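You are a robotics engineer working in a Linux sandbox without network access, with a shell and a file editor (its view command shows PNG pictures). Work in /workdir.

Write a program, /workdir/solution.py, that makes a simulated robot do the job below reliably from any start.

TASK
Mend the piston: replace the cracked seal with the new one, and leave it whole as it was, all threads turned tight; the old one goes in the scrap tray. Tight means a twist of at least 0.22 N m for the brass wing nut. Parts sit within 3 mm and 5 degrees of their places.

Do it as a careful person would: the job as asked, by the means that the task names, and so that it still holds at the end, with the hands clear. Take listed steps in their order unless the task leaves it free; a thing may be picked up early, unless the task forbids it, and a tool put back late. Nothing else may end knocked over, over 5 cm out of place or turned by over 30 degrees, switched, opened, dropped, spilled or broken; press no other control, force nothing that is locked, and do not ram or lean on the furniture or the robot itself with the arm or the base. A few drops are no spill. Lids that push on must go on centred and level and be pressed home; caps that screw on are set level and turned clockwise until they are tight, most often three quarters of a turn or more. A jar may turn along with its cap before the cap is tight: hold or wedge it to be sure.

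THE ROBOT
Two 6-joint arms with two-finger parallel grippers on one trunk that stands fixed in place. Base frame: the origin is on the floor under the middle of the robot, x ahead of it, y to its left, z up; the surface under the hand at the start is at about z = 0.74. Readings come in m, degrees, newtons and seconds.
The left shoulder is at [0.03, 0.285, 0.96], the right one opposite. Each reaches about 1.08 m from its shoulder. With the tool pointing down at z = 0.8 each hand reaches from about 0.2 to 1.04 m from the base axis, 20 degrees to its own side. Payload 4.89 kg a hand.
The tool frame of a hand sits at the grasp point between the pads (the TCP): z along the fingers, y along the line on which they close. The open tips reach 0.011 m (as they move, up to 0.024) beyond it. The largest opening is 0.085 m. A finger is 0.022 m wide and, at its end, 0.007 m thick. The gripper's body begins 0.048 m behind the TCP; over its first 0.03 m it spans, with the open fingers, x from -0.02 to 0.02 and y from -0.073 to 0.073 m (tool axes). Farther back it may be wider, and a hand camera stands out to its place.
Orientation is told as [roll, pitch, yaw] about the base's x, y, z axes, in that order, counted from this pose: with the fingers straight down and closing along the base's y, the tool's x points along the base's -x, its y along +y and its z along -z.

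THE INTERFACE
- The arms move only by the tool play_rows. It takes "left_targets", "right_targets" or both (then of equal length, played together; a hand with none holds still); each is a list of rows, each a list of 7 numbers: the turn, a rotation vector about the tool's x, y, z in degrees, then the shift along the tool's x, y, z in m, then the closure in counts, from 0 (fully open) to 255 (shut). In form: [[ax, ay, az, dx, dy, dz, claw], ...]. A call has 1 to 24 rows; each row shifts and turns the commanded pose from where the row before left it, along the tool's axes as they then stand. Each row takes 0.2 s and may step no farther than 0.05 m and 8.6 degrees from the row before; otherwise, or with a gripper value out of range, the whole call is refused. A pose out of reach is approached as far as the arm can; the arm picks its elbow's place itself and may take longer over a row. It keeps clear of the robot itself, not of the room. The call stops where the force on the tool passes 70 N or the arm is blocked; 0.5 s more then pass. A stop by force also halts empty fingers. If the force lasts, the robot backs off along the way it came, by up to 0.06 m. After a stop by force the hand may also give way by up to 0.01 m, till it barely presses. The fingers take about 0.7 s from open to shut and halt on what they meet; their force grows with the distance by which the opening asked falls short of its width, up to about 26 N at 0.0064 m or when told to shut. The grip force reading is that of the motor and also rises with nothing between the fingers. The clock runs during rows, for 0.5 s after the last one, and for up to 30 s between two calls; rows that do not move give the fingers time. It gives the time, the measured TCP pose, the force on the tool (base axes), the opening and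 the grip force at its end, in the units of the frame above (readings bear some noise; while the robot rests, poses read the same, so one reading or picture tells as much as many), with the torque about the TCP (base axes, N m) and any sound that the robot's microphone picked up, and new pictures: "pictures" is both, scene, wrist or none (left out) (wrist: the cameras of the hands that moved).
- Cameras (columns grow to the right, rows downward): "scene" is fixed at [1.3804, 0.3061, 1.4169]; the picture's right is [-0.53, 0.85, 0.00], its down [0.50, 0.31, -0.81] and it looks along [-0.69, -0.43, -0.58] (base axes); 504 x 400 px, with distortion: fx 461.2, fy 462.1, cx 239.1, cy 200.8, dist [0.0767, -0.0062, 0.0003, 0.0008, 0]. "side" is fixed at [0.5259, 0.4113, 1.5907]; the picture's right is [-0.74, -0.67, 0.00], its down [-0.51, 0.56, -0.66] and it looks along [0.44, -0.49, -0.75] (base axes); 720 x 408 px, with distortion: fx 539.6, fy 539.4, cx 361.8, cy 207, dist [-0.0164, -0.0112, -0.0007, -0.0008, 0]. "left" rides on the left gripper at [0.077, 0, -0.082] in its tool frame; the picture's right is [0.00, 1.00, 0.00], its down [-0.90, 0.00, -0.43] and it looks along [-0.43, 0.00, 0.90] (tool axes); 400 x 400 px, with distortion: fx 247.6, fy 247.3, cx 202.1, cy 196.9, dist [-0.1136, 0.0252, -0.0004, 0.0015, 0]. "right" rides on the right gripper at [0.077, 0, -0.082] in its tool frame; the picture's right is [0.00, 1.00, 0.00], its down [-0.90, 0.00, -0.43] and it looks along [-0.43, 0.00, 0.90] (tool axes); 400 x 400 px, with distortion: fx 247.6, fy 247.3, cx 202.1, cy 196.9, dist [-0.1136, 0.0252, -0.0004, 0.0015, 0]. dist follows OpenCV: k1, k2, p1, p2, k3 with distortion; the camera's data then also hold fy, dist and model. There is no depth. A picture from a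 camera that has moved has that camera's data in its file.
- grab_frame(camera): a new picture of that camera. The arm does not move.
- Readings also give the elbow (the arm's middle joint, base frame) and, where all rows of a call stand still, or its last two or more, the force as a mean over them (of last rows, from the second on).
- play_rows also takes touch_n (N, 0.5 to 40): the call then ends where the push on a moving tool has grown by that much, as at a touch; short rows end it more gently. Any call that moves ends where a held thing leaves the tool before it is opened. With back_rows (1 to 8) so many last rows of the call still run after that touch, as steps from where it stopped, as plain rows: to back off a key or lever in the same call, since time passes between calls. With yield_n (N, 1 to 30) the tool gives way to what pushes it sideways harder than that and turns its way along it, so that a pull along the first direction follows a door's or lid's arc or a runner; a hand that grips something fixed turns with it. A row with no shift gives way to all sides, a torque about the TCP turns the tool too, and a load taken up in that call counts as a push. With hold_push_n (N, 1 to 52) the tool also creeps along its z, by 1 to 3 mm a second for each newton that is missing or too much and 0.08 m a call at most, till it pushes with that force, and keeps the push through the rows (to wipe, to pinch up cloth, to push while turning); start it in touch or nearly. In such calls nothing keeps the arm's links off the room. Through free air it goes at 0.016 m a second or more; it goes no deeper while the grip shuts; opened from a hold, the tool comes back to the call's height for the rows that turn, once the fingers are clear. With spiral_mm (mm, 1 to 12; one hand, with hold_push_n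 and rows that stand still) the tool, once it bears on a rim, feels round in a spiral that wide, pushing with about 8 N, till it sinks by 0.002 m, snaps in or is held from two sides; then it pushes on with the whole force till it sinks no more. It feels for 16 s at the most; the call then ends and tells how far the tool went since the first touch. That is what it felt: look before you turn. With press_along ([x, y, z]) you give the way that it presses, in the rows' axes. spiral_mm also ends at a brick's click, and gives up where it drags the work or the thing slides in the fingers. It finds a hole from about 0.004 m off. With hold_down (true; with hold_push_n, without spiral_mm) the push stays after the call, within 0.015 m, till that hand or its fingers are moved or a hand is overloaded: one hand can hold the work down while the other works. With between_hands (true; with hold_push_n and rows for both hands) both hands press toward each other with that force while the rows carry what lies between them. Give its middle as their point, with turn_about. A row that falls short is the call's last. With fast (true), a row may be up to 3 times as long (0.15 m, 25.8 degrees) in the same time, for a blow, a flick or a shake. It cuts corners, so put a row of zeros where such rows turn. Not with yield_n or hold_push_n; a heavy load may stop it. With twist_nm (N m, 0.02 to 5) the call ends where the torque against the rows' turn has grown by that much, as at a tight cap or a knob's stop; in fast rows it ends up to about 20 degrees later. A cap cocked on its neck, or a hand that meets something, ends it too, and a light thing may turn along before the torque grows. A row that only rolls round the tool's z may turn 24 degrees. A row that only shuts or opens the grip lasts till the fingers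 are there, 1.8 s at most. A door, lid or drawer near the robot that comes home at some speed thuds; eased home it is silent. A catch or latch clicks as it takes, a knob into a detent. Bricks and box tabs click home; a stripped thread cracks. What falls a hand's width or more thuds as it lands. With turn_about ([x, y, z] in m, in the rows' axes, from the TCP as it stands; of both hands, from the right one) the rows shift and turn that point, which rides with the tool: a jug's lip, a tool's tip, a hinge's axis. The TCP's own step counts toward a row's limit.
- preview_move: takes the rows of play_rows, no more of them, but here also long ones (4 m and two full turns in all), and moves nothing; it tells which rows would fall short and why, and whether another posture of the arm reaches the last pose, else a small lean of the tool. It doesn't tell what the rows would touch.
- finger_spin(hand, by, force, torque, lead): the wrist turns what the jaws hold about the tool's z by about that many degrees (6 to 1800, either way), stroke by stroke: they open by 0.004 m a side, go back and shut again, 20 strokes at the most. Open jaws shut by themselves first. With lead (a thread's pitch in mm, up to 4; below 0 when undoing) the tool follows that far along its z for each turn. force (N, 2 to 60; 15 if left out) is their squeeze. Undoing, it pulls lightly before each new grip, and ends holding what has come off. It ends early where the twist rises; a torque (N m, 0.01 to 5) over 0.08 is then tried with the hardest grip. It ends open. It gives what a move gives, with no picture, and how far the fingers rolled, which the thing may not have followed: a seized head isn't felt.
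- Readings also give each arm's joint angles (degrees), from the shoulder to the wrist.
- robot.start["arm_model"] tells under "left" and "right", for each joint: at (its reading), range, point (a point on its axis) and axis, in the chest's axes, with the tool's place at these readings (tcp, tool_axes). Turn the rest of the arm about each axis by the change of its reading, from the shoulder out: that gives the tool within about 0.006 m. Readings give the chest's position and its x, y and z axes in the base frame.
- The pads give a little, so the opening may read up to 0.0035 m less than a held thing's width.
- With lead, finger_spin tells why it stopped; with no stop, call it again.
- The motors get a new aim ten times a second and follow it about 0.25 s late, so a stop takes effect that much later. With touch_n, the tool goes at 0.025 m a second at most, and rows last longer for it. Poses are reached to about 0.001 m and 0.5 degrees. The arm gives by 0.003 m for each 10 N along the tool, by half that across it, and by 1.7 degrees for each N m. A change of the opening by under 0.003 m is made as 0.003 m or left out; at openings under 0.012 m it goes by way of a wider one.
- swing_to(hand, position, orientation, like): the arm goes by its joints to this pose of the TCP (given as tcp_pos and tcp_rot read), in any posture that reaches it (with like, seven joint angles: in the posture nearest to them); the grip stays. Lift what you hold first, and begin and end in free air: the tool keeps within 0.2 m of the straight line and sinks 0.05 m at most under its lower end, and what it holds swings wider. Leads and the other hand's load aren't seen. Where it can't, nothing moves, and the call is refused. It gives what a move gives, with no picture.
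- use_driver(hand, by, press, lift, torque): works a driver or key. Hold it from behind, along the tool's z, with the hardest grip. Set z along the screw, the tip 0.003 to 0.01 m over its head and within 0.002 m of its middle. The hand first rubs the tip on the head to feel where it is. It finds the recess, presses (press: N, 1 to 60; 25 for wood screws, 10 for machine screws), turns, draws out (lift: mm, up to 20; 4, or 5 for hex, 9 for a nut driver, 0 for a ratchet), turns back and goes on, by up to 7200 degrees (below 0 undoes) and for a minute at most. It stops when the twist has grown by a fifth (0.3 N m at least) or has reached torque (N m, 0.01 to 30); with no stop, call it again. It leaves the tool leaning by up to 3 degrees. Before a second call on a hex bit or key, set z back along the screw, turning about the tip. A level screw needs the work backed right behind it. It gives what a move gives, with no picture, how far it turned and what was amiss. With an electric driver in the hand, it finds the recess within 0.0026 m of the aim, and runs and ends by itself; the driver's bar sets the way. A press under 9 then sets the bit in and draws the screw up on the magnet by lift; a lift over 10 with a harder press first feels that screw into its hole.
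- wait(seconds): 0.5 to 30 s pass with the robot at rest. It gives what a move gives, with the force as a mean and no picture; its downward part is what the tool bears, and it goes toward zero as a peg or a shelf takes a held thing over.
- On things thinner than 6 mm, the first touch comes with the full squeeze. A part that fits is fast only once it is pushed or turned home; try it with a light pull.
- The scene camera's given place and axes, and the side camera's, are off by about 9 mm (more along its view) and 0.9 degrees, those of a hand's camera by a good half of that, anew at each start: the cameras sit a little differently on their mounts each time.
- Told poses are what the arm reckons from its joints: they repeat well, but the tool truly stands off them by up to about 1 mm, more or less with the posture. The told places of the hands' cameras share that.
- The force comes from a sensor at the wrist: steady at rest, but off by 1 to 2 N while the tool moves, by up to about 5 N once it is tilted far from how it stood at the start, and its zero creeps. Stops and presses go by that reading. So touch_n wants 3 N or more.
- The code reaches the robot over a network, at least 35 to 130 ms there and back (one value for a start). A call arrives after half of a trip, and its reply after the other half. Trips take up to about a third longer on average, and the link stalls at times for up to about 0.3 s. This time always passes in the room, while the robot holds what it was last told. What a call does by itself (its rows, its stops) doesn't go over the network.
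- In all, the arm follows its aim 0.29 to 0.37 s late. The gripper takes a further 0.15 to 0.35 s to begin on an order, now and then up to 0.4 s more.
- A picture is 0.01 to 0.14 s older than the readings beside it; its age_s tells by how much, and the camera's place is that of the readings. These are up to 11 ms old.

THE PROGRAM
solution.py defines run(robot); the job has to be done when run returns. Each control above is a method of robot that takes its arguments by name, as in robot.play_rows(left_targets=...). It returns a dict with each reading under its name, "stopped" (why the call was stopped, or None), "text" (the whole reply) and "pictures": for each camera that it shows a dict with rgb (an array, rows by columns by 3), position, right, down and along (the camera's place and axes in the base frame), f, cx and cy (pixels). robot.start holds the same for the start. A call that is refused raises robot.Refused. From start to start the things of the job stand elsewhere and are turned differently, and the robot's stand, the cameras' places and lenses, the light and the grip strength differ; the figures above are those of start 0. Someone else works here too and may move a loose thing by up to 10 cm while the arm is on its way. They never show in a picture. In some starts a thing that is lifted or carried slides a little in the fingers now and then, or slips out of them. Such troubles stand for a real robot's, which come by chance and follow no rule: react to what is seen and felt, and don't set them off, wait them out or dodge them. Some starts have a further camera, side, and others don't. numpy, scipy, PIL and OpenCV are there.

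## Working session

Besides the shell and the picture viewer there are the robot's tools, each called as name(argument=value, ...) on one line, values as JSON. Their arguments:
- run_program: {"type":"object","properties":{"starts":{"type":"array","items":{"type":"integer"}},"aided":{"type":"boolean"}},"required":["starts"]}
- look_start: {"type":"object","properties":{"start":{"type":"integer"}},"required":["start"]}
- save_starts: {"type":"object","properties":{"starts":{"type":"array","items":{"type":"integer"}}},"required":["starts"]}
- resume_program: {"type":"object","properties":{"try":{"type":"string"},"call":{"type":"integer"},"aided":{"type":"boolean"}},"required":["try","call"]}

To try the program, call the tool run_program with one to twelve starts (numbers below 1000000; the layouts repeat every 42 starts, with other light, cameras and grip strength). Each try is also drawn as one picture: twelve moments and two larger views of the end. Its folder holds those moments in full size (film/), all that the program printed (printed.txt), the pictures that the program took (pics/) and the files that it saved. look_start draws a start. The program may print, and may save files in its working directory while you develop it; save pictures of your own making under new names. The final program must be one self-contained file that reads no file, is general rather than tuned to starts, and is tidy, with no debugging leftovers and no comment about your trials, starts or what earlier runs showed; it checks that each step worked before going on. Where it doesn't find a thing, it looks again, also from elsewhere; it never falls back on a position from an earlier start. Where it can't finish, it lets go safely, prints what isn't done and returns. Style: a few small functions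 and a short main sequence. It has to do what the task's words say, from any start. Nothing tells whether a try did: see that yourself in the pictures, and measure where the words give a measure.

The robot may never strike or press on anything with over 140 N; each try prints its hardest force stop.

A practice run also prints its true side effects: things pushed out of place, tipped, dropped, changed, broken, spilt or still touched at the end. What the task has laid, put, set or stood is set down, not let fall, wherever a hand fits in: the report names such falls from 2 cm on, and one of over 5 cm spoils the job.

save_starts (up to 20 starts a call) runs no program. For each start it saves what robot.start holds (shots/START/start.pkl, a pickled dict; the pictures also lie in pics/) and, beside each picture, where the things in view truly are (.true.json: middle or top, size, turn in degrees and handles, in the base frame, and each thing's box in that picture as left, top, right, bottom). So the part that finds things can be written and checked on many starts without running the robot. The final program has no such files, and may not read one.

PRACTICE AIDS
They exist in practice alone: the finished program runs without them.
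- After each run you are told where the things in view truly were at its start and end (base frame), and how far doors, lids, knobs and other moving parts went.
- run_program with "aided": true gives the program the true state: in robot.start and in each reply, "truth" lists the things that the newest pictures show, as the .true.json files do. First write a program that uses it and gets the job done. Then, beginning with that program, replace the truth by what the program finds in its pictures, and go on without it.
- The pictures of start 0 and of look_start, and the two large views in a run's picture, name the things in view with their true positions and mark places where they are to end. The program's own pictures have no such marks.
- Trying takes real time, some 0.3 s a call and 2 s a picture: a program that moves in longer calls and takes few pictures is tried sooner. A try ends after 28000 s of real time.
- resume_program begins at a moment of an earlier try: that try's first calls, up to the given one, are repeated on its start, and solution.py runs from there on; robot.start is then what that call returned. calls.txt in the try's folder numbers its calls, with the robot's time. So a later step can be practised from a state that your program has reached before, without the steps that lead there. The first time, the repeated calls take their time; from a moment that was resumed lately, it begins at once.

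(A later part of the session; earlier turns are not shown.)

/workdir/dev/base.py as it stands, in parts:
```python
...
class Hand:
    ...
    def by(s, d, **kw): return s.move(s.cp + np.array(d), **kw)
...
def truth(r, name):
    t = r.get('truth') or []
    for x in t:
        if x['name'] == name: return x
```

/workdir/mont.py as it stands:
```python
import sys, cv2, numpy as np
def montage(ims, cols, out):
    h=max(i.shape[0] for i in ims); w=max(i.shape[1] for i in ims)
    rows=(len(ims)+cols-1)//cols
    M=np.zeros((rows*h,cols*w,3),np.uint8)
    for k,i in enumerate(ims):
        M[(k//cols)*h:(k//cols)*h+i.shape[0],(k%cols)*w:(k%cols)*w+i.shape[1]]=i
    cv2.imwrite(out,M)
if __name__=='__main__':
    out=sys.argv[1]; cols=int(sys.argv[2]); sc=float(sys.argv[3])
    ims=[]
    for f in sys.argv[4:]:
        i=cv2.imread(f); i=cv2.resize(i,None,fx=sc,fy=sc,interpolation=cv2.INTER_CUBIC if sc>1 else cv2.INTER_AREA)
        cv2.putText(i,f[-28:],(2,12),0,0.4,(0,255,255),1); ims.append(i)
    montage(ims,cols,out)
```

View /workdir/v/col.png

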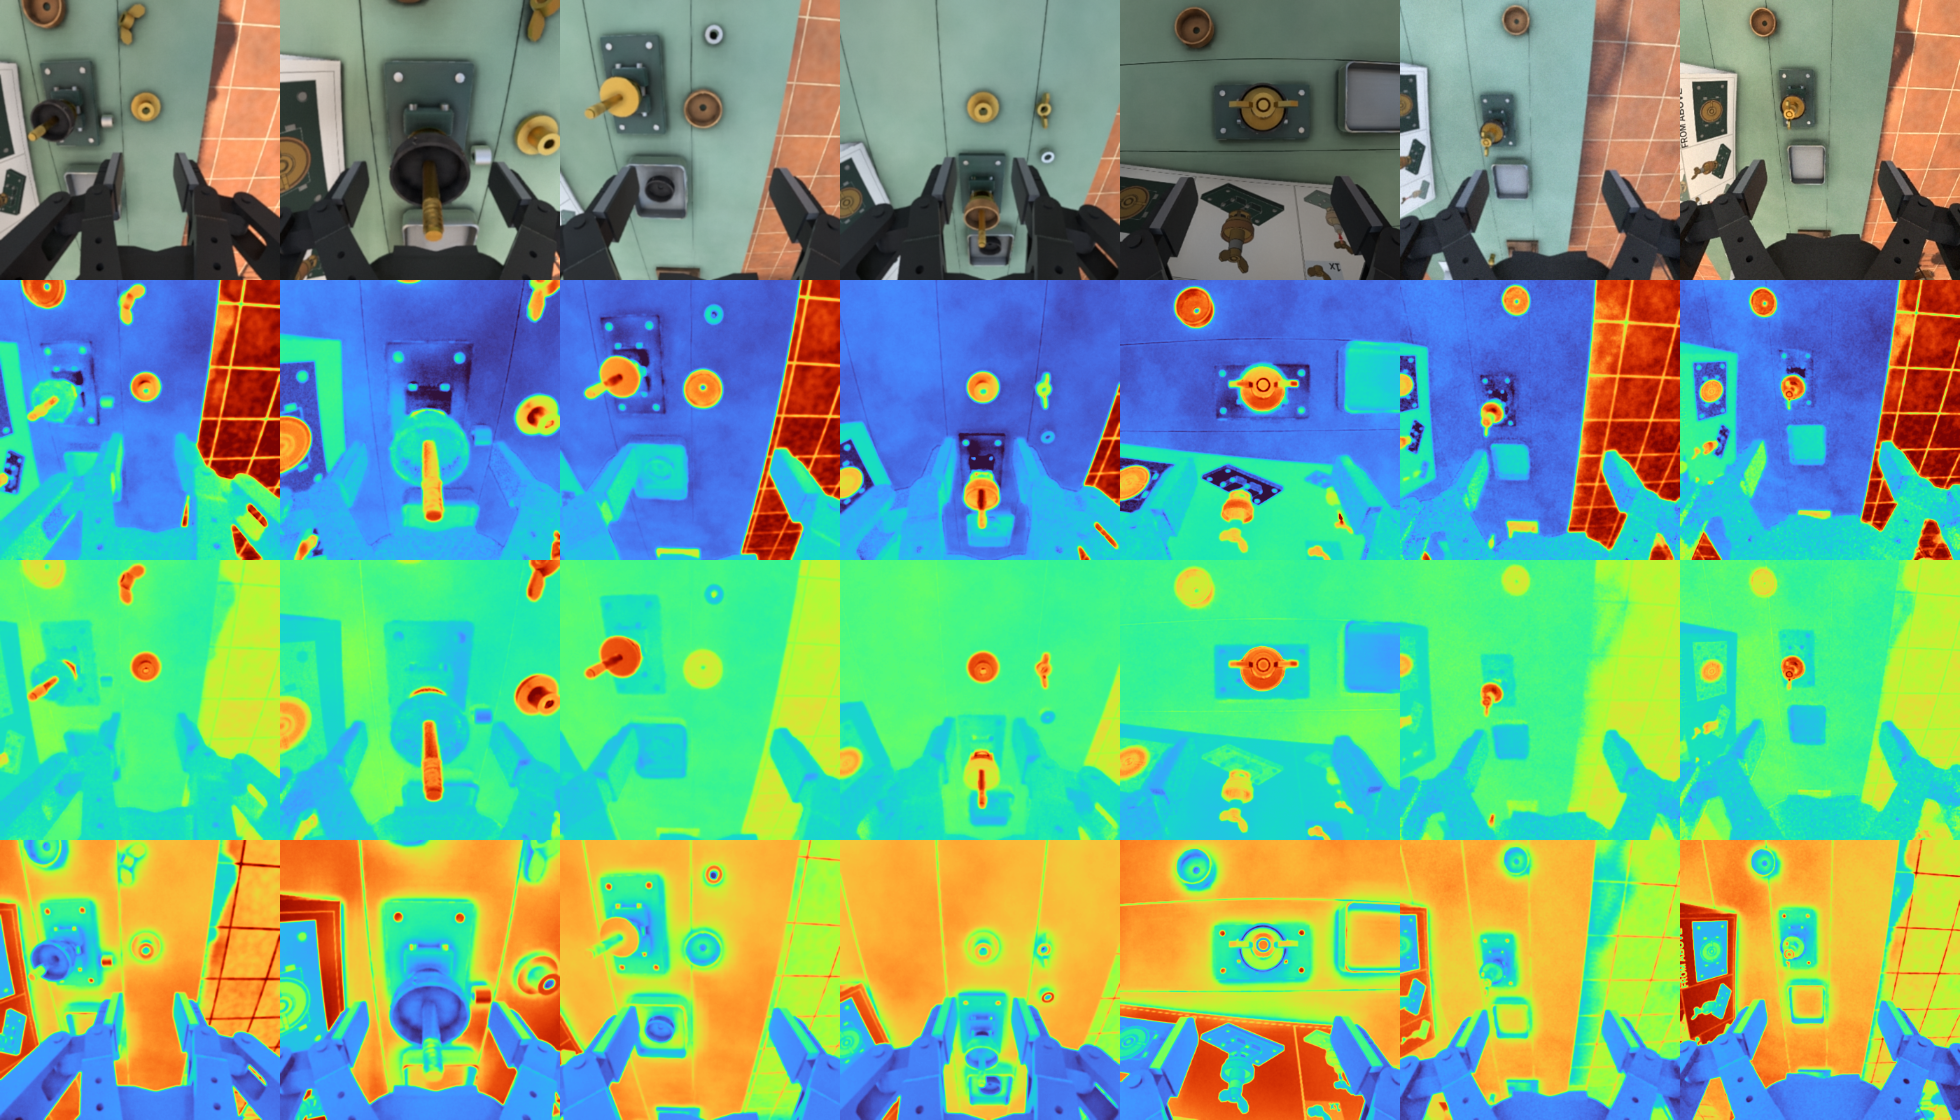

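```bash
cd /workdir && cat > dev/sol.py <<'E'
"""Mend the pump piston: swap its cracked seal for the new one and screw it together again.

One hand does the work, guided by its own camera, which it first calibrates on the bolts of the
piston's plate. Lengths are in m, angles in degrees, and poses are 4 x 4 matrices in the base frame.
"""
from dataclasses import dataclass
from functools import cached_property
from itertools import product

import cv2
import numpy as np
from scipy.optimize import least_squares
from scipy.spatial.transform import Rotation

TABLE_Z, PLATE_Z, BOLT_Z, STUD_Z, CARRY_Z = 0.74, 0.751, 0.7533, 0.861, 0.915
THREAD_Z, PITCH = 0.8583, 0.0015  # the nut's underside where it meets the thread; rise per turn
TIGHT = 0.34  # N m, with a margin over the 0.22 asked for
FULLY_OPEN = 0.085
TILTS = (0, -10, 10, -20, 20, -25, -30, 30)  # about the closing axis; below 0 the camera is low
STEEP_TILTS = (40, 50, 60, 65, 70)
TRIES = 8


class Failure(Exception):
    """The job cannot go on."""


class Slipped(Exception):
    """The held part has left the fingers."""


# ---------------------------------------------------------------------------------------- geometry

def pose(position=(0, 0, 0), yaw=0.0, tilt=0.0, roll=0.0):
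    frame = np.eye(4)
    frame[:3, :3] = Rotation.from_euler('xyz', [roll, tilt, yaw], degrees=True).as_matrix()
    frame[:3, 3] = position
    return frame


def tool_pose(position, yaw, tilt=0.0, roll=0.0):
    return pose(position, yaw, tilt, roll) @ np.diag([-1.0, 1.0, -1.0, 1.0])


def moved(frame, points):
    return np.asarray(points) @ frame[:3, :3].T + frame[:3, 3]


def raised(frame, height):
    return pose((0, 0, height)) @ frame


def yaw_of(frame):
    return np.degrees(np.arctan2(-frame[0, 1], frame[1, 1]))


def wrap(angle, period=360):
    return (angle + period / 2) % period - period / 2


def grid(low, high, step=np.inf):
    """Points that fill a box; without a step, its corners."""
    axes = [np.unique(np.linspace(a, b, 2 + int(abs(b - a) / step))) for a, b in zip(low, high)]
    return np.array(list(product(*axes)))


def rings(*circles):
    """Points on level circles about the z axis, each given as (radius, height)."""
    angles = np.radians(np.arange(0, 360, 10))
    return np.vstack([np.c_[r * np.cos(angles), r * np.sin(angles), np.full(36, z)] for r, z in circles])


# ------------------------------------------------------------------------------------------ things

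@dataclass(eq=False)
class Thing:
    """A rigid shape with its origin in the middle of its underside."""
    name: str
    colour: str
    pieces: list  # convex sets of points
    period: int = 0  # the turn after which it looks the same when upright; 0 if it is round
    rests: tuple = (0,)  # the rolls about its x axis at which it can lie
    bore: tuple = ()  # heights of the lower and upper mouth of its hole
    normals: np.ndarray = None  # given for mirror-like steel, which shows only where it faces the sky
    seat: float = 0.0  # height of its underside on the piston
    grip: float = 0.002  # height of the fingertips on it when it is upright
    waist: float = 0.0  # height at which it is gripped when it is not

    @cached_property
    def points(self):
        return np.vstack(self.pieces)

    @cached_property
    def size(self):
        return np.ptp(self.points, axis=0).max()

    def resting(self, x, y, yaw, roll, surface):
        frame = pose(yaw=yaw, roll=roll)
        points = moved(frame, self.points)
        middle = moved(frame, (0, 0, self.points[:, 2].max() / 2))
        frame[:3, 3] = x - middle[0], y - middle[1], surface - points[:, 2].min()
        return frame


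def seal(name, colour):
    return Thing(name, colour, [rings((0.025, 0), (0.027, 0.018))], rests=(0, 83, 180), bore=(0, 0.004),
                 seat=0.802, waist=0.009)


def wing(side):
    outline = [(9.6, 2.8), (21.9, 8.5), (26, 16.5), (26, 21.6), (21, 24.5), (12.6, 19), (10, 13.8)]
    return np.array([(side * r, y, z) for r, z in outline for y in (-2, 2)]) / 1000


def leaflet_points():
    """The front of the leaning board and the two ends of its stand."""
    slices = [(z, -0.0965 + 0.21 * z, 0.0965 - 0.51 * z) for z in np.linspace(0, 0.265, 25)]
    return np.vstack([grid((-0.21, front, z), (0.21, front, z), 0.012) for z, _, front in slices]
                     + [grid((x, back, z), (x, front, z), 0.02) for z, back, front in slices for x in (-0.21, 0.21)])


def rim_points():
    points = grid((-0.064, -0.049, 0.028), (0.064, 0.049, 0.028), 0.005)
    return points[(abs(points[:, 0]) > 0.063) | (abs(points[:, 1]) > 0.048)]


OLD_SEAL, NEW_SEAL = seal('cracked seal', 'black'), seal('new seal', 'brown')
FOLLOWER = Thing('follower', 'brass', [rings((0.023, 0), (0.023, 0.005)), rings((0.012, 0.005), (0.012, 0.028))],
                 rests=(0, 115, 180), bore=(0, 0.028), seat=0.806, grip=0.015, waist=0.006)
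SPACER = Thing('spacer', 'steel', [rings((0.0105, 0), (0.0105, 0.016), (0.0105, 0.016))], rests=(0, 90),
               bore=(0, 0.016), normals=rings((1, 0), (1, 0), (0, 1)), seat=0.834, waist=0.008)
NUT = Thing('wing nut', 'brass', [rings((0.01, 0), (0.01, 0.012)), wing(1), wing(-1)], period=180,
            rests=(0, 90, 122), bore=(0, 0.012), seat=0.85, waist=0.019)
PLATE = Thing('plate', 'dark green', [grid((-0.065, -0.04, 0), (0.065, 0.04, PLATE_Z - TABLE_Z), 0.006)], period=180)
PISTON = Thing('piston', '', [grid((-0.033, -0.024, 0.01), (0.033, 0.024, 0.04), 0.012),
                              rings(*[(0.027, z) for z in (0.05, 0.065, 0.08)]),
                              rings(*[(0.012, z) for z in (0.09, 0.105, STUD_Z - TABLE_Z)])])
TRAY = Thing('scrap tray', 'neutral', [rim_points()], period=180)
LEAFLET = Thing('leaflet', 'print', [leaflet_points()], period=360)
BOLTS = grid((-0.057, -0.027, BOLT_Z - TABLE_Z), (0.057, 0.027, BOLT_Z - TABLE_Z))


# ------------------------------------------------------------------------------------------ vision

def ramp(value, low, high):
    return np.clip((value - low) / (high - low), 0, 1)


def blobs(mask, least):
    """The patches of a mask that have at least so many pixels, largest first, as lists of pixels."""
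    count, labels, stats, _ = cv2.connectedComponentsWithStats((mask > 0.5).astype(np.uint8))
    order = sorted(range(1, count), key=lambda k: -stats[k, 4])
    return [np.argwhere(labels == k)[:, ::-1] for k in order if stats[k, 4] >= least]


def paint(canvas, pixels, value):
    """Fill the convex hull of the pixels."""
    if len(pixels) > 2:
        hull = cv2.convexHull(np.round(np.clip(pixels, -3000, 3000) * 16).astype(np.int32))
        cv2.fillConvexPoly(canvas, hull, value, shift=4)
    return canvas


def colour_masks(rgb):
    """How much each pixel belongs to each colour, judged against the green of the table."""
    rgb = cv2.GaussianBlur(rgb.astype(np.float32), (0, 0), 0.7)
    r, g, b = rgb.transpose(2, 0, 1)
    green = (2 * g > 1.07 * (r + b)) & (g > r) & (g > 40)
    r, g, b = (rgb / np.median(rgb[green] if green.any() else rgb[g >= 0] + 1, axis=0)).transpose(2, 0, 1)
    light = (r + g + b) / 3
    warm, yellow = (r - g) / (light + 0.1), (g - b) / (light + 0.1)
    neutral = ramp(warm - yellow, 0.1, 0.2) * (yellow < 0.06) * (warm < 0.4)
    masks = {'table': (abs(warm) < 0.1) * (abs(yellow) < 0.15) * (light > 0.35),
             'dark green': ramp(light, 0.8, 0.65) * (warm < 0.08),
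             'brass': ramp(yellow, 0.15, 0.3) * (yellow > 0.6 * warm) * ramp(light, 0.2, 0.35),
             'brown': ramp(warm, 0.2, 0.35) * (yellow < 0.62 * warm) * (yellow > 0.1 * warm),
             'black': ramp(light, 0.5, 0.38) * ramp(warm - yellow, 0.02, 0.1) * (yellow < 0.06),
             'steel': neutral * ramp(light, 0.6, 0.8),
             'neutral': neutral}
    masks['print'] = np.zeros(g.shape, np.float32)
    for sheet in blobs(masks['steel'], 6000):
        paint(masks['print'], sheet, 1)
    return {name: mask.astype(np.float32) for name, mask in masks.items()}


class View:
    """An undistorted picture of a hand's camera, sorted into colours."""

    def __init__(self, picture, mount):
        self.focal = np.array([picture['f'], picture.get('fy', picture['f'])])
        self.centre = np.array([picture['cx'], picture['cy']])
        lens = np.vstack([np.c_[np.diag(self.focal), self.centre], (0, 0, 1)])
        self.masks = colour_masks(cv2.undistort(picture['rgb'], lens, np.array(picture.get('dist', [0.0] * 5))))
        self.told = np.eye(4)
        self.told[:3] = np.transpose([picture[key] for key in ('right', 'down', 'along', 'position')])
        self.camera = self.told @ mount
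        self.seen = np.ones_like(self.masks['table'])
        green = np.vstack(blobs(self.masks['table'], 2000) + [np.empty((0, 2), int)])
        self.table = paint(np.zeros_like(self.seen), green, 1)

    def project(self, points):
        """Pixels of those points that lie in front of the camera."""
        local = (points - self.camera[:3, 3]) @ self.camera[:3, :3]
        local = local[local[:, 2] > 0.01]
        return local[:, :2] / local[:, 2:] * self.focal + self.centre

    def on_level(self, pixels, height):
        """Where the rays through these pixels meet a level plane."""
        pixels = np.atleast_2d(pixels)
        rays = np.c_[(pixels - self.centre) / self.focal, np.ones(len(pixels))] @ self.camera[:3, :3].T
        return self.camera[:3, 3] + rays * (height - self.camera[2, 3]) / np.minimum(rays[:, 2:], -0.1)

    def hide(self, pieces, border=3):
        """Leave out the pixels that these convex pieces cover."""
        cover = np.zeros_like(self.seen)
        for piece in pieces:
            paint(cover, self.project(piece), 1)
        self.seen = self.seen * (1 - cv2.dilate(cover, np.ones((2 * border + 1,) * 2)))

    def outline(self, thing, frame):
        """The pixels of a thing's pieces and of the visible mouth of its hole."""
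        toward = self.camera[:3, 3] - frame[:3, 3]
        toward /= np.linalg.norm(toward)
        pieces = thing.pieces
        if thing.normals is not None:
            normals = thing.normals @ frame[:3, :3].T
            pieces = [thing.points[2 * (normals @ toward) * np.maximum(normals[:, 2], 0) > toward[2]]]
        mouth = rings((0.0055, thing.bore[int(toward @ frame[:3, 2] > 0)])) if thing.bore else np.empty((0, 3))
        return [self.project(moved(frame, piece)) for piece in pieces], self.project(moved(frame, mouth))

    def overlap(self, thing, frame, band=6):
        """Pixels on which a thing at this pose and the picture agree, and pixels that either claims."""
        pieces, mouth = self.outline(thing, frame)
        pixels = np.vstack(pieces)
        if len(pixels) < 3:
            return 0.0, 0.0
        low, high = np.clip([pixels.min(0) - band, pixels.max(0) + band + 2], 0, self.seen.shape[::-1]).astype(int)
        if (high - low).min() < 2:
            return 0.0, 0.0
        canvas = np.zeros(2 * (high - low)[::-1], np.float32)
        for piece, value in zip(pieces + [mouth], [1] * len(pieces) + [0]):
            paint(canvas, 2 * (piece - low) + 0.5, value)
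        shape = cv2.resize(canvas, None, fx=0.5, fy=0.5, interpolation=cv2.INTER_AREA)
        near = cv2.dilate(shape, cv2.getStructuringElement(cv2.MORPH_ELLIPSE, (2 * band + 1,) * 2))
        window = np.s_[low[1]:high[1], low[0]:high[0]]
        seen, mask = self.seen[window], self.masks[thing.colour][window] * near
        return float((np.minimum(shape, mask) * seen).sum()), float((np.maximum(shape, mask) * seen).sum())


def likeness(thing, frame, views):
    agreed, claimed = np.sum([view.overlap(thing, frame) for view in views], axis=0)
    return agreed / (claimed + 20)


def climb(score, start, steps):
    """Pattern search for the best score; returns it and where it is."""
    best, at, steps = score(start), np.array(start, float), np.array(steps, float)
    for _ in range(6):
        for _ in range(10):
            trials = [at + sign * step for step in np.diag(steps) if step.any() for sign in (1, -1)]
            value, trial = max(((score(trial), trial) for trial in trials), key=lambda pair: pair[0])
            if value <= best:
                break
            best, at = value, trial
        steps /= 2
    return best, at


def guesses(thing, view, surface):
    """Rough resting places (x, y, yaw, roll, surface) of a thing, one set for each patch of its colour."""
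    mask = view.masks[thing.colour] * view.seen * (1 if thing is LEAFLET else view.table)
    for patch in blobs(mask, 25)[:8]:
        x, y, _ = view.on_level(patch.mean(0), TABLE_Z + thing.points[:, 2].mean())[0]
        for roll in thing.rests:
            period = 360 if roll % 180 else thing.period
            for yaw in range(0, max(period, 1), 15):
                yield x, y, yaw, roll, surface((x, y))


def find(thing, views, surface=lambda xy: TABLE_Z, least=0.6):
    """The resting pose at which a thing best explains the views, or None if it is not in them."""
    def score(place):
        return likeness(thing, thing.resting(*place), views)

    ranked = sorted(guesses(thing, views[0], surface), key=score, reverse=True)
    starts = [place for roll in thing.rests for place in [p for p in ranked if p[3] == roll][:3]]
    fits = [climb(score, place, (thing.size / 12, thing.size / 12, 10 * bool(thing.period or place[3] % 180), 0, 0))
            for place in starts]
    best, place = max(fits, key=lambda fit: fit[0], default=(0, None))
    return thing.resting(*place) if best >= least else None


def bolt_pixels(view, plate, gate):
    """Pairs of a bolt's number and the middle of the bright spot that lies where it is expected."""
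    mask = view.masks['steel']
    spots = [np.average(spot, axis=0, weights=mask[spot[:, 1], spot[:, 0]])
             for spot in blobs(mask * view.seen, 8) if len(spot) < 250]
    for number, expected in enumerate(view.project(moved(plate, BOLTS))):
        near = [spot for spot in spots if np.linalg.norm(spot - expected) < gate]
        if near:
            yield number, min(near, key=lambda spot: np.linalg.norm(spot - expected))


def calibrate(views, plate):
    """Solve for the camera's true place on the hand and the plate's pose; returns both, or None."""
    def unpack(values):
        mount = pose(values[:3] / 1000, *values[3:6])
        for view in views:
            view.camera = view.told @ mount
        return mount, plate @ pose((*values[6:8] / 1000, 0), values[8])

    def errors(values):
        bolts = moved(unpack(values)[1], BOLTS)
        misses = [view.project(bolts)[number] - pixel for view, number, pixel in sightings]
        return np.concatenate(misses + [values[:3] / 30, values[3:6] / 3])

    values = np.zeros(9)
    for gate in (16, 8, 3):
        sightings = [(view, *pair) for view in views for pair in bolt_pixels(view, unpack(values)[1], gate)]
        if len(sightings) < 9:
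            return None
        values = least_squares(errors, values, loss='soft_l1', f_scale=0.5).x
    return unpack(values)


# -------------------------------------------------------------------------------------------- hand

def finger_reach(opening):
    """How far the fingertips stand beyond the TCP."""
    return np.interp(opening, (0.024, 0.04, 0.054, 0.07, FULLY_OPEN), (0.0238, 0.0226, 0.0206, 0.0168, 0.011))


def hand_blocks(opening):
    """Opposite corners of boxes that hold the fingertips, the fingers, the body and the camera."""
    half, tip = opening / 2, finger_reach(opening)
    finger = [(0.011, 0.008, tip - 0.022, tip), (0.012, 0.016, tip - 0.04, tip - 0.022), (0.018, 0.03, -0.05, tip - 0.04)]
    blocks = [[(-x, side * half, back), (x, side * (half + thick), front)]
              for x, thick, back, front in finger for side in (-1, 1)]
    blocks += [[(-0.02, -0.073, -0.08), (0.02, 0.073, -0.048)], [(-0.04, -0.065, -0.2), (0.04, 0.065, -0.08)],
               [(0.04, -0.03, -0.125), (0.105, 0.03, -0.07)]]
    return np.sort(blocks, axis=1)


def claw_for(opening):
    return float(np.clip((FULLY_OPEN - opening) / 0.000334, 0, 255))


class Hand:
    """One arm. It keeps the pose last commanded (aim) beside the measured one (tool)."""

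    def __init__(self, robot, side):
        self.robot, self.side, self.sign = robot, side, 1 if side == 'left' else -1
        self.shoulder = np.add(robot.start['chest position'], robot.start['arm_model'][side]['point'][0])
        self.mount, self.claw = np.eye(4), 0.0
        self.held, self.grip, self.held_width = None, None, 0.0
        self.read(robot.start)
        self.aim = self.tool

    def read(self, reply):
        roll, tilt, yaw = reply[self.side + '_tcp_rot']
        self.tool = tool_pose(reply[self.side + '_tcp_pos'], yaw, tilt, roll)
        self.lift, self.twist = reply[self.side + '_ft_force'][2], reply[self.side + '_moment'][2]
        self.width, self.stopped = reply[self.side + '_gripper_width'], reply.get('stopped') or ''

    def heading(self, tool):
        """The direction of the upright plane in which the arm bends."""
        x, y, _ = moved(tool, (0, 0, -0.242)) - self.shoulder
        return np.degrees(np.arctan2(y, x) + self.sign * np.arcsin(min(0.134 / np.hypot(x, y), 1)))

    def coordinates(self, tool):
        """x, y, z, yaw and tilt, with the yaw counted the way the wrist can turn."""
        heading = self.heading(tool)
        return np.r_[tool[:3, 3], heading + wrap(yaw_of(tool) - heading), np.degrees(np.arcsin(tool[2, 0]))]

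    def arm(self, tool):
        """Points along the arm from the wrist to the elbow, or None if it should not take this pose."""
        heading = self.heading(tool)
        left = np.array([-np.sin(np.radians(heading)), np.cos(np.radians(heading)), 0])
        link = np.cross(left, tool[:3, 2])
        link /= np.linalg.norm(link)
        wrist = moved(tool, (0, 0, -0.242))
        cuff = wrist + 0.1 * link + 0.134 * self.sign * left
        span = np.linalg.norm(cuff - self.shoulder)
        if not 0.3 < span < 0.808 or tool[:3, 0] @ link < -0.95 or self.sign * heading > 5:
            return None
        out, along = (cuff - self.shoulder) / span, (span ** 2 + 0.425 ** 2 - 0.392 ** 2) / (2 * span)
        elbow = self.shoulder + along * out + np.sqrt(0.425 ** 2 - along ** 2) * np.cross(out, left)
        return np.vstack([wrist, np.linspace(wrist + 0.1 * link, cuff, 3), np.linspace(cuff, elbow, 7)[1:]])

    def overhead(self, tool):
        """The pose above this one from which the hand travels."""
        x, y, z, yaw, tilt = self.coordinates(tool)
        return tool_pose((x, y, max(z, CARRY_Z)), yaw, min(tilt, 30))

    def look(self):
        view = View(self.robot.grab_frame(camera=self.side)['pictures'][self.side], self.mount)
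        view.hide([moved(self.tool, grid(*block)) for block in hand_blocks(self.width)[:-2]], border=6)
        return view

    def play(self, steps, **options):
        """Go through (pose, claw) steps; returns whether all were played."""
        for first in range(0, len(steps), 24):
            rows, start = [], self.aim
            for frame, self.claw in steps[first:first + 24]:
                change = np.linalg.solve(self.aim, frame)
                turn = Rotation.from_matrix(change[:3, :3]).as_rotvec(degrees=True)
                rows.append([*np.round([*turn, *change[:3, 3]], 7).tolist(), round(self.claw)])
                self.aim = frame
            self.read(self.robot.play_rows(**{self.side + '_targets': rows}, **options))
            if 'line' in self.stopped:
                self.aim = raised(start, self.tool[2, 3] - start[2, 3])
            elif self.stopped or 'hold_push_n' in options:
                self.aim = self.tool
            if self.held and ('left the tool' in self.stopped or self.width < 0.6 * self.held_width):
                self.held = None
                raise Slipped
            if self.stopped:
                return False
        return True

    def path(self, *goals, step=0.035):
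        steps, start = [], self.coordinates(self.aim)
        for end in map(self.coordinates, goals):
            count = np.ceil(max(np.linalg.norm((end - start)[:3]) / step, np.abs(end - start)[3:].sum() / 7.5) - 1e-3)
            steps += [(tool_pose(at[:3], *at[3:]), self.claw) for at in np.linspace(start, end, int(count) + 1)[1:]]
            start = end
        return steps

    def travel(self, goal):
        """Go to a pose in free air, over the top of everything unless it is close by."""
        for _ in range(3):
            change = np.abs(self.coordinates(goal) - self.coordinates(self.aim))
            way = [raised(self.aim, max(CARRY_Z - self.aim[2, 3], 0)), self.overhead(self.aim),
                   self.overhead(goal), raised(goal, max(CARRY_Z - goal[2, 3], 0))]
            self.play(self.path(*(way if change[:2].max() > 0.02 or change[3:].max() > 20 else []), goal)
                      + [(goal, self.claw)])
            if np.linalg.norm(self.tool[:3, 3] - goal[:3, 3]) < 0.0025:
                return
            self.aim = self.tool
        raise Failure('the arm does not get where it is sent')

    def descend(self, height, touch=4):
        """Go straight down to a height or until something is touched; returns the height reached."""
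        steps = self.path(raised(self.aim, height - self.aim[2, 3]), step=0.005)
        self.play(steps + [(steps[-1][0], self.claw)] if steps else [], touch_n=touch)
        return self.tool[2, 3]

    def rise(self):
        self.play(self.path(raised(self.aim, max(CARRY_Z - self.aim[2, 3], 0)), step=0.02))

    def open(self, opening):
        self.held = None
        self.play([(self.aim, claw_for(opening))])

    def shut(self):
        self.play([(self.aim, 255)])

    def hold(self, part, frame):
        self.held, self.grip, self.held_width = part, np.linalg.solve(self.tool, frame), self.width

    def draw_back(self):
        """Fold the arm toward its shoulder in its own plane, out of the other arm's way."""
        heading = self.heading(self.aim)
        position = moved(pose(self.shoulder, heading), (0.3, -self.sign * 0.134, 0.17))
        self.play(self.path(tool_pose(position, heading)))


# ------------------------------------------------------------------------------------------- bench

class Bench:
    """The working hand and where things were last seen."""

    def __init__(self, robot):
        self.hand, self.idle = Hand(robot, 'left'), Hand(robot, 'right')
        self.places = {}
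        self.edge = None  # outline of the table, as far as it has been seen
        self.thread = 0.0  # how far the nut had to turn to come off

    @property
    def stud(self):
        return self.places[PLATE][:2, 3]

    def within(self, thing, xy, inset=0.0):
        local = moved(np.linalg.inv(self.places[thing]), (*xy, TABLE_Z))
        return bool((abs(local[:2]) < thing.points[:, :2].max(0) - inset).all())

    def surface(self, xy):
        if self.within(PLATE, xy):
            return PLATE_Z
        return TABLE_Z + (0.004 if TRAY in self.places and self.within(TRAY, xy) else 0)

    def obstacles(self, but=()):
        idle = self.idle.tool[:3, 3] + grid((-0.08, -0.08, -0.02), (0.08, 0.08, 0.28), 0.05)
        return np.vstack([idle] + [moved(frame, thing.points) for thing, frame in self.places.items() if thing not in but])

    def fits(self, tool, opening, margin, obstacles):
        """Whether the arm can take this pose with that much room around the hand."""
        arm = self.hand.arm(tool)
        if arm is None or self.hand.arm(self.hand.overhead(tool)) is None or arm[:, 2].min() < TABLE_Z + 0.075:
            return False
        blocks = hand_blocks(opening)
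        body = blocks[2:] * tool[2, :3]
        if tool[2, 3] + body.min(1).sum(1).min() < TABLE_Z + 0.004:
            return False
        local = moved(np.linalg.inv(tool), obstacles)[:, None]
        gaps = np.linalg.norm(local - np.clip(local, blocks[:, 0], blocks[:, 1]), axis=2)
        return gaps.min() > margin and np.linalg.norm(obstacles[:, None] - arm, axis=2).min() > 0.072 + margin

    def look(self):
        """A view in which the leaflet's drawings and the piston's own parts are left out."""
        view = self.hand.look()
        view.hide([moved(self.places[thing], piece) for thing in (LEAFLET, PISTON) if thing in self.places
                   for piece in thing.pieces])
        return view

    def go_above(self, xy, distance, yaw=0):
        """Point the camera at a place on the table, from about that yaw."""
        obstacles = self.obstacles()
        choices = sorted(product(range(-180, 180, 30), TILTS), key=lambda c: abs(c[0]) / 3 + abs(c[1]))
        for turn, tilt in choices:
            tool = tool_pose((*xy, TABLE_Z), yaw + turn, tilt) @ pose((0, 0, -distance))
            if self.fits(tool, FULLY_OPEN, 0.015, obstacles):
                self.hand.claw = 0
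                self.hand.travel(tool)
                return True
        return False

    def search(self, thing):
        """Look for a thing where it was last, then all around the piston; returns whether it was found."""
        stops = [(self.places[thing][:2, 3], 0.2, 0)] if thing in self.places else []
        stops += [(self.stud + offset, 0.29, yaw) for offset, yaw in (
            ((-0.15, 0), 0), ((0.08, 0), -90), ((-0.1, 0), -90), ((0.05, 0.03), 90), ((-0.27, -0.1), 0), ((0.2, 0.05), 0))]
        for xy, distance, yaw in stops:
            if self.go_above(xy, distance, yaw):
                frame = find(thing, [self.look()], self.surface if thing.bore else lambda xy: TABLE_Z - 0.028)
                if frame is not None and np.linalg.norm(frame[:2, 3] - self.stud) < 0.42:
                    self.places[thing] = frame
                    return True
        self.places.pop(thing, None)
        return False
E
echo
```

```text
(no output)
```

```bash
cd /workdir && python3 - <<'E'
s=open('dev/sol.py').read()
s=s.replace("surface - points[:, 2].min()\n","surface - points[:, 2].min(initial=0)\n")
s=s.replace("""        paint(masks['print'], sheet, 1)
""","""        paint(masks['print'], sheet, 1)
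    masks['dark green'] *= 1 - masks['print']
""")
open('dev/sol.py','w').write(s)
E
cat > dev/off.py <<'E'
import sys; sys.path[:0]=['.','dev']
import pickle, time, json, glob
from sol import *
from mont import montage
def load(f, mount=np.eye(4)):
    d=pickle.load(open(f+'.pkl','rb')); v=View(d['pic'],mount)
    T=np.eye(4); T[:3,:3]=d['R']; T[:3,3]=d['p']; v.tool=T
    v.hide([moved(T,grid(*b)) for b in hand_blocks(d['w'])[:-2]],border=6)
    v.truth={t['name']:t for t in d['truth'] or []}
    p=d['pic']; K=np.array([[p['f'],0,p['cx']],[0,p['fy'],p['cy']],[0,0,1]]); v.rgb=cv2.undistort(p['rgb'],K,np.array(p['dist']))
    return v
def draw(v, items, scale=1):
    im=v.rgb[:,:,::-1].copy(); im=(im*(0.6+0.4*v.seen[:,:,None])).astype(np.uint8)
    im=cv2.resize(im,None,fx=scale,fy=scale,interpolation=cv2.INTER_CUBIC)
    cs=cv2.findContours(cv2.resize(v.seen,None,fx=scale,fy=scale).astype(np.uint8),cv2.RETR_LIST,cv2.CHAIN_APPROX_NONE)[0]; cv2.drawContours(im,cs,-1,(255,255,0),1)
    for th,fr in items:
        if fr is None: continue
        P,m=v.outline(th,fr)
        for p in P+[m]:
            if len(p)>2: cv2.polylines(im,[cv2.convexHull(np.round(np.clip((p+0.5)*scale-0.5,-5000,5000)*16).astype(np.int32))],True,(0,0,255),1,cv2.LINE_AA,4)
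    return im
def true_of(s):
    th={}
    for f in glob.glob(f'shots/{s}/pics/*.true.json'):
        for t in json.load(open(f))['things']: th[t['name']]=t
    return th
if __name__=='__main__':
    ims=[]
    for s in [1,2,7,9,11,13,15,19,22,26,28,38]:
        d=f'runs/010_start{s}/'; t0=time.time(); T=true_of(s)
        o=load(d+'over'); plate=find(PLATE,[o],least=0.4); sc=likeness(PLATE,plate,[o])
        c=np.array(T['brass wing nut']['centre'][:2])
        right=s in (7,9,22,28)
        V=[load(d+n) for n in ['over2' if right else 'over','cal1','cal4','cal5','cal3']]
        for v in V: v.hide([moved(plate,p) for p in PISTON.pieces[1:]],0)
        mount,pl=calibrate(V,plate)
        n=[len(list(bolt_pixels(v,pl,3))) for v in V]
        res=[np.linalg.norm(v.project(moved(pl,BOLTS))[k]-px) for v in V for k,px in bolt_pixels(v,pl,3)]
        t1=time.time()
        leaf=find(LEAFLET,V[:1]+V[2:3]); tray=find(TRAY,V[:1])
        t2=time.time()
        nv=load(d+'near0',mount); seal=find(NEW_SEAL,[nv]); t3=time.time()
        L=T.get('piston leaflet') or V[2].truth.get('piston leaflet')
        f=lambda a:np.round(np.array(a)*1000,1)
        print(s,'plate %.2f'%sc,f(plate[:2,3]-c),'cal',f(pl[:2,3]-c),'%.1f'%wrap(yaw_of(pl),180),n,'%.2f'%np.mean(res),f(mount[:3,3]),
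              'leaf',None if leaf is None else ('%.2f'%likeness(LEAFLET,leaf,V[:1]+V[2:3]),L and (f(leaf[:2,3]-L['centre'][:2]),round(wrap(yaw_of(leaf)-L['yaw']+180)))),
              'tray',None if tray is None else ('%.2f'%likeness(TRAY,tray,V[:1]),f(tray[:2,3]-T['scrap']['top'][:2]),round(wrap(yaw_of(tray),180))),
              'seal',None if seal is None else ('%.2f'%likeness(NEW_SEAL,seal,[nv]),f(seal[:2,3]-nv.truth['new seal']['centre'][:2]),round(seal[2,2],1)),'t %.1f %.1f %.1f'%(t1-t0,t2-t1,t3-t2))
        ims+= [draw(V[0],[(PLATE,pl),(LEAFLET,leaf),(TRAY,tray)]),draw(V[2],[(PLATE,pl),(PISTON,pl),(LEAFLET,leaf),(TRAY,tray)])]
    montage(ims[:15],5,'v/off.png')
E
python3 dev/off.py
```

```text
1 plate 0.62 [-14.6  11.3] cal [-1.1 -0.8] -0.4 [4, 4, 4, 3, 4] 0.20 [ -2.4   4.7 -12. ] leaf ('0.98', (array([-3.8, -1.3]), 179)) tray ('0.96', array([-2.6, -1.5]), 0) seal ('0.95', array([-1.1, -0.8]), np.float64(1.0)) t 0.6 1.0 0.2Traceback (most recent call last):
  File "/workdir/dev/off.py", line 36, in <module>
    mount,pl=calibrate(V,plate)
    ^^^^^^^^
TypeError: cannot unpack non-iterable NoneType object
```

View /workdir/v/off.png

```text
The path /workdir/v/off.png does not exist. Please provide a valid path.
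```

```bash
cd /workdir && python3 - <<'E'
s=open('dev/sol.py').read()
a=s.index("PLATE = Thing("); b=s.index("TRAY = Thing(")
s=s[:a]+"""PISTON = Thing('piston', 'piston', [grid((-0.065, -0.04, 0), (0.065, 0.04, PLATE_Z - TABLE_Z), 0.006),
                                    grid((-0.033, -0.024, 0.01), (0.033, 0.024, 0.04), 0.012),
                                    rings(*[(0.027, z) for z in (0.05, 0.065, 0.08)]),
                                    rings(*[(0.012, z) for z in (0.09, 0.105, STUD_Z - TABLE_Z)])], period=180)
"""+s[b:]
s=s.replace("""             'dark green': ramp(light, 0.8, 0.65) * (warm < 0.08),
""","")
s=s.replace("""    masks['dark green'] *= 1 - masks['print']
""","""    masks['piston'] = np.maximum(ramp(light, 0.75, 0.6), masks['brass']) * (1 - masks['print'])
""")
s=s.replace("self.places[PLATE]","self.places[PISTON]").replace("self.within(PLATE","self.within(PISTON")
open('dev/sol.py','w').write(s)
s=open('dev/off.py').read()
s=s.replace("PLATE","PISTON").replace("PISTON.pieces[1:]","PISTON.pieces[2:]").replace("(PISTON,pl),(PISTON,pl)","(PISTON,pl)").replace("+180)))",")))")
open('dev/off.py','w').write(s)
E
python3 dev/off.py | sed 's/np.float64//g; s/array//g'
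```

```text
1 plate 0.84 [-11.1   6.1] cal [-1.1 -0.8] -0.4 [4, 4, 4, 3, 4] 0.20 [ -2.4   4.7 -12. ] leaf ('0.98', (([-3.8, -1.3]), -1)) tray ('0.96', ([-2.6, -1.5]), 0) seal ('0.95', ([-1.1, -0.8]), (1.0)) t 0.7 1.0 0.2
2 plate 0.82 [-15.5   2.6] cal [-0.2  0.1] 0.2 [4, 4, 4, 4, 4] 0.25 [-5.2  4.5 -2.3] leaf ('0.98', (([-2. ,  0.5]), -180)) tray ('0.96', ([-1.7, -0.1]), 0) seal ('0.96', ([-0.6, -0.2]), (1.0)) t 0.6 1.0 0.2
7 plate 0.82 [-18.1   0.6] cal [-0.2 -0.5] -0.6 [4, 3, 3, 4, 4] 0.12 [ 0.3 -0.2 -2.4] leaf ('0.95', (([-89.8, -40.6]), -165)) tray ('0.96', ([-1.9, -2.5]), -1) seal ('0.97', ([-0.5, -0.4]), (1.0)) t 0.6 1.0 0.1
9 plate 0.83 [-17.6   3.9] cal [-0.3 -0.9] -0.0 [4, 4, 4, 4, 4] 0.35 [-2.3 -2.4 12.6] leaf ('0.99', (([ 9.4, -2.2]), -180)) tray ('0.96', ([-2. , -1.4]), 0) seal ('0.97', ([-1.2, -0.4]), (1.0)) t 0.6 1.2 0.2
11 plate 0.81 [-12.9  -4.6] cal [-0.4  0.1] -0.5 [3, 4, 4, 3, 4] 0.13 [6.9 3.9 3.7] leaf ('0.93', (([10.6, -9.8]), 170)) tray ('0.96', ([-1.1, -1.1]), 0) seal ('0.96', ([-1.4,  0.9]), (1.0)) t 0.7 1.1 0.2
13 plate 0.81 [-18.5   4.8] cal [-0.8 -1.1] -0.3 [4, 4, 4, 3, 4] 0.22 [-4.2  1.4  3. ] leaf ('0.97', (([-1.5, -0.9]), 179)) tray ('0.96', ([-3.2, -1.5]), 0) seal ('0.95', ([-0.4, -1.2]), (1.0)) t 0.6 1.2 0.2
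15 plate 0.81 [-11.2  -3.8] cal [-0.7 -0.1] 0.1 [3, 4, 4, 3, 4] 0.16 [4.7 2.5 3.7] leaf ('0.99', (([-2.3, -1.2]), -180)) tray ('0.94', ([-1.5, -0.1]), 0) seal ('0.96', ([-0.3,  0.7]), (1.0)) t 0.6 0.9 0.3
19 plate 0.81 [-11.8  -3.4] cal [ 0.2 -0.5] -0.1 [3, 4, 4, 3, 4] 0.17 [ 3.4 -0.1 -0.1] leaf ('0.99', (([-1.1, -1.1]), -180)) tray ('0.97', ([-0.4,  0.2]), -1) seal ('0.96', ([-1.3, -0.4]), (1.0)) t 0.6 0.8 0.3
22 plate 0.86 [-4.8  6.7] cal [-0.4 -0.1] 0.2 [4, 4, 4, 4, 4] 0.23 [ -2.7   1.1 -14.4] leaf ('0.98', (([ 0.3, -0.8]), -180)) tray ('0.96', ([-1.5,  0. ]), 0) seal ('0.96', ([-0.6, -0.6]), (1.0)) t 0.6 1.0 0.1
26 plate 0.80 [-18.7   2.2] cal [-0.1 -0.8] -0.0 [3, 4, 4, 3, 4] 0.17 [3.5 2.1 9.2] leaf ('0.99', (([-1.2, -0.8]), 180)) tray ('0.96', ([-2.3,  0.2]), 0) seal ('0.96', ([-0.8,  0. ]), (1.0)) t 0.7 0.9 0.2
28 plate 0.82 [-5.  -2.2] cal [ 0.4 -2.1] 0.1 [4, 4, 4, 4, 4] 0.20 [ 2.2 -2.7  7.2] leaf ('0.99', (([ 0.7, -3.5]), -180)) tray ('0.96', ([-1. , -1.8]), 0) seal ('0.96', ([-0.4, -2.6]), (1.0)) t 0.7 0.9 0.2
38 plate 0.81 [-15.4  -1.5] cal [0.2 0.7] 0.3 [4, 4, 4, 4, 4] 0.29 [-0.8  2.6  2.3] leaf ('0.99', (([0.9, 1.2]), -179)) tray ('0.96', ([-1.8,  0.6]), 0) seal ('0.96', ([-0.3,  0.6]), (1.0)) t 0.6 1.1 0.2
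```

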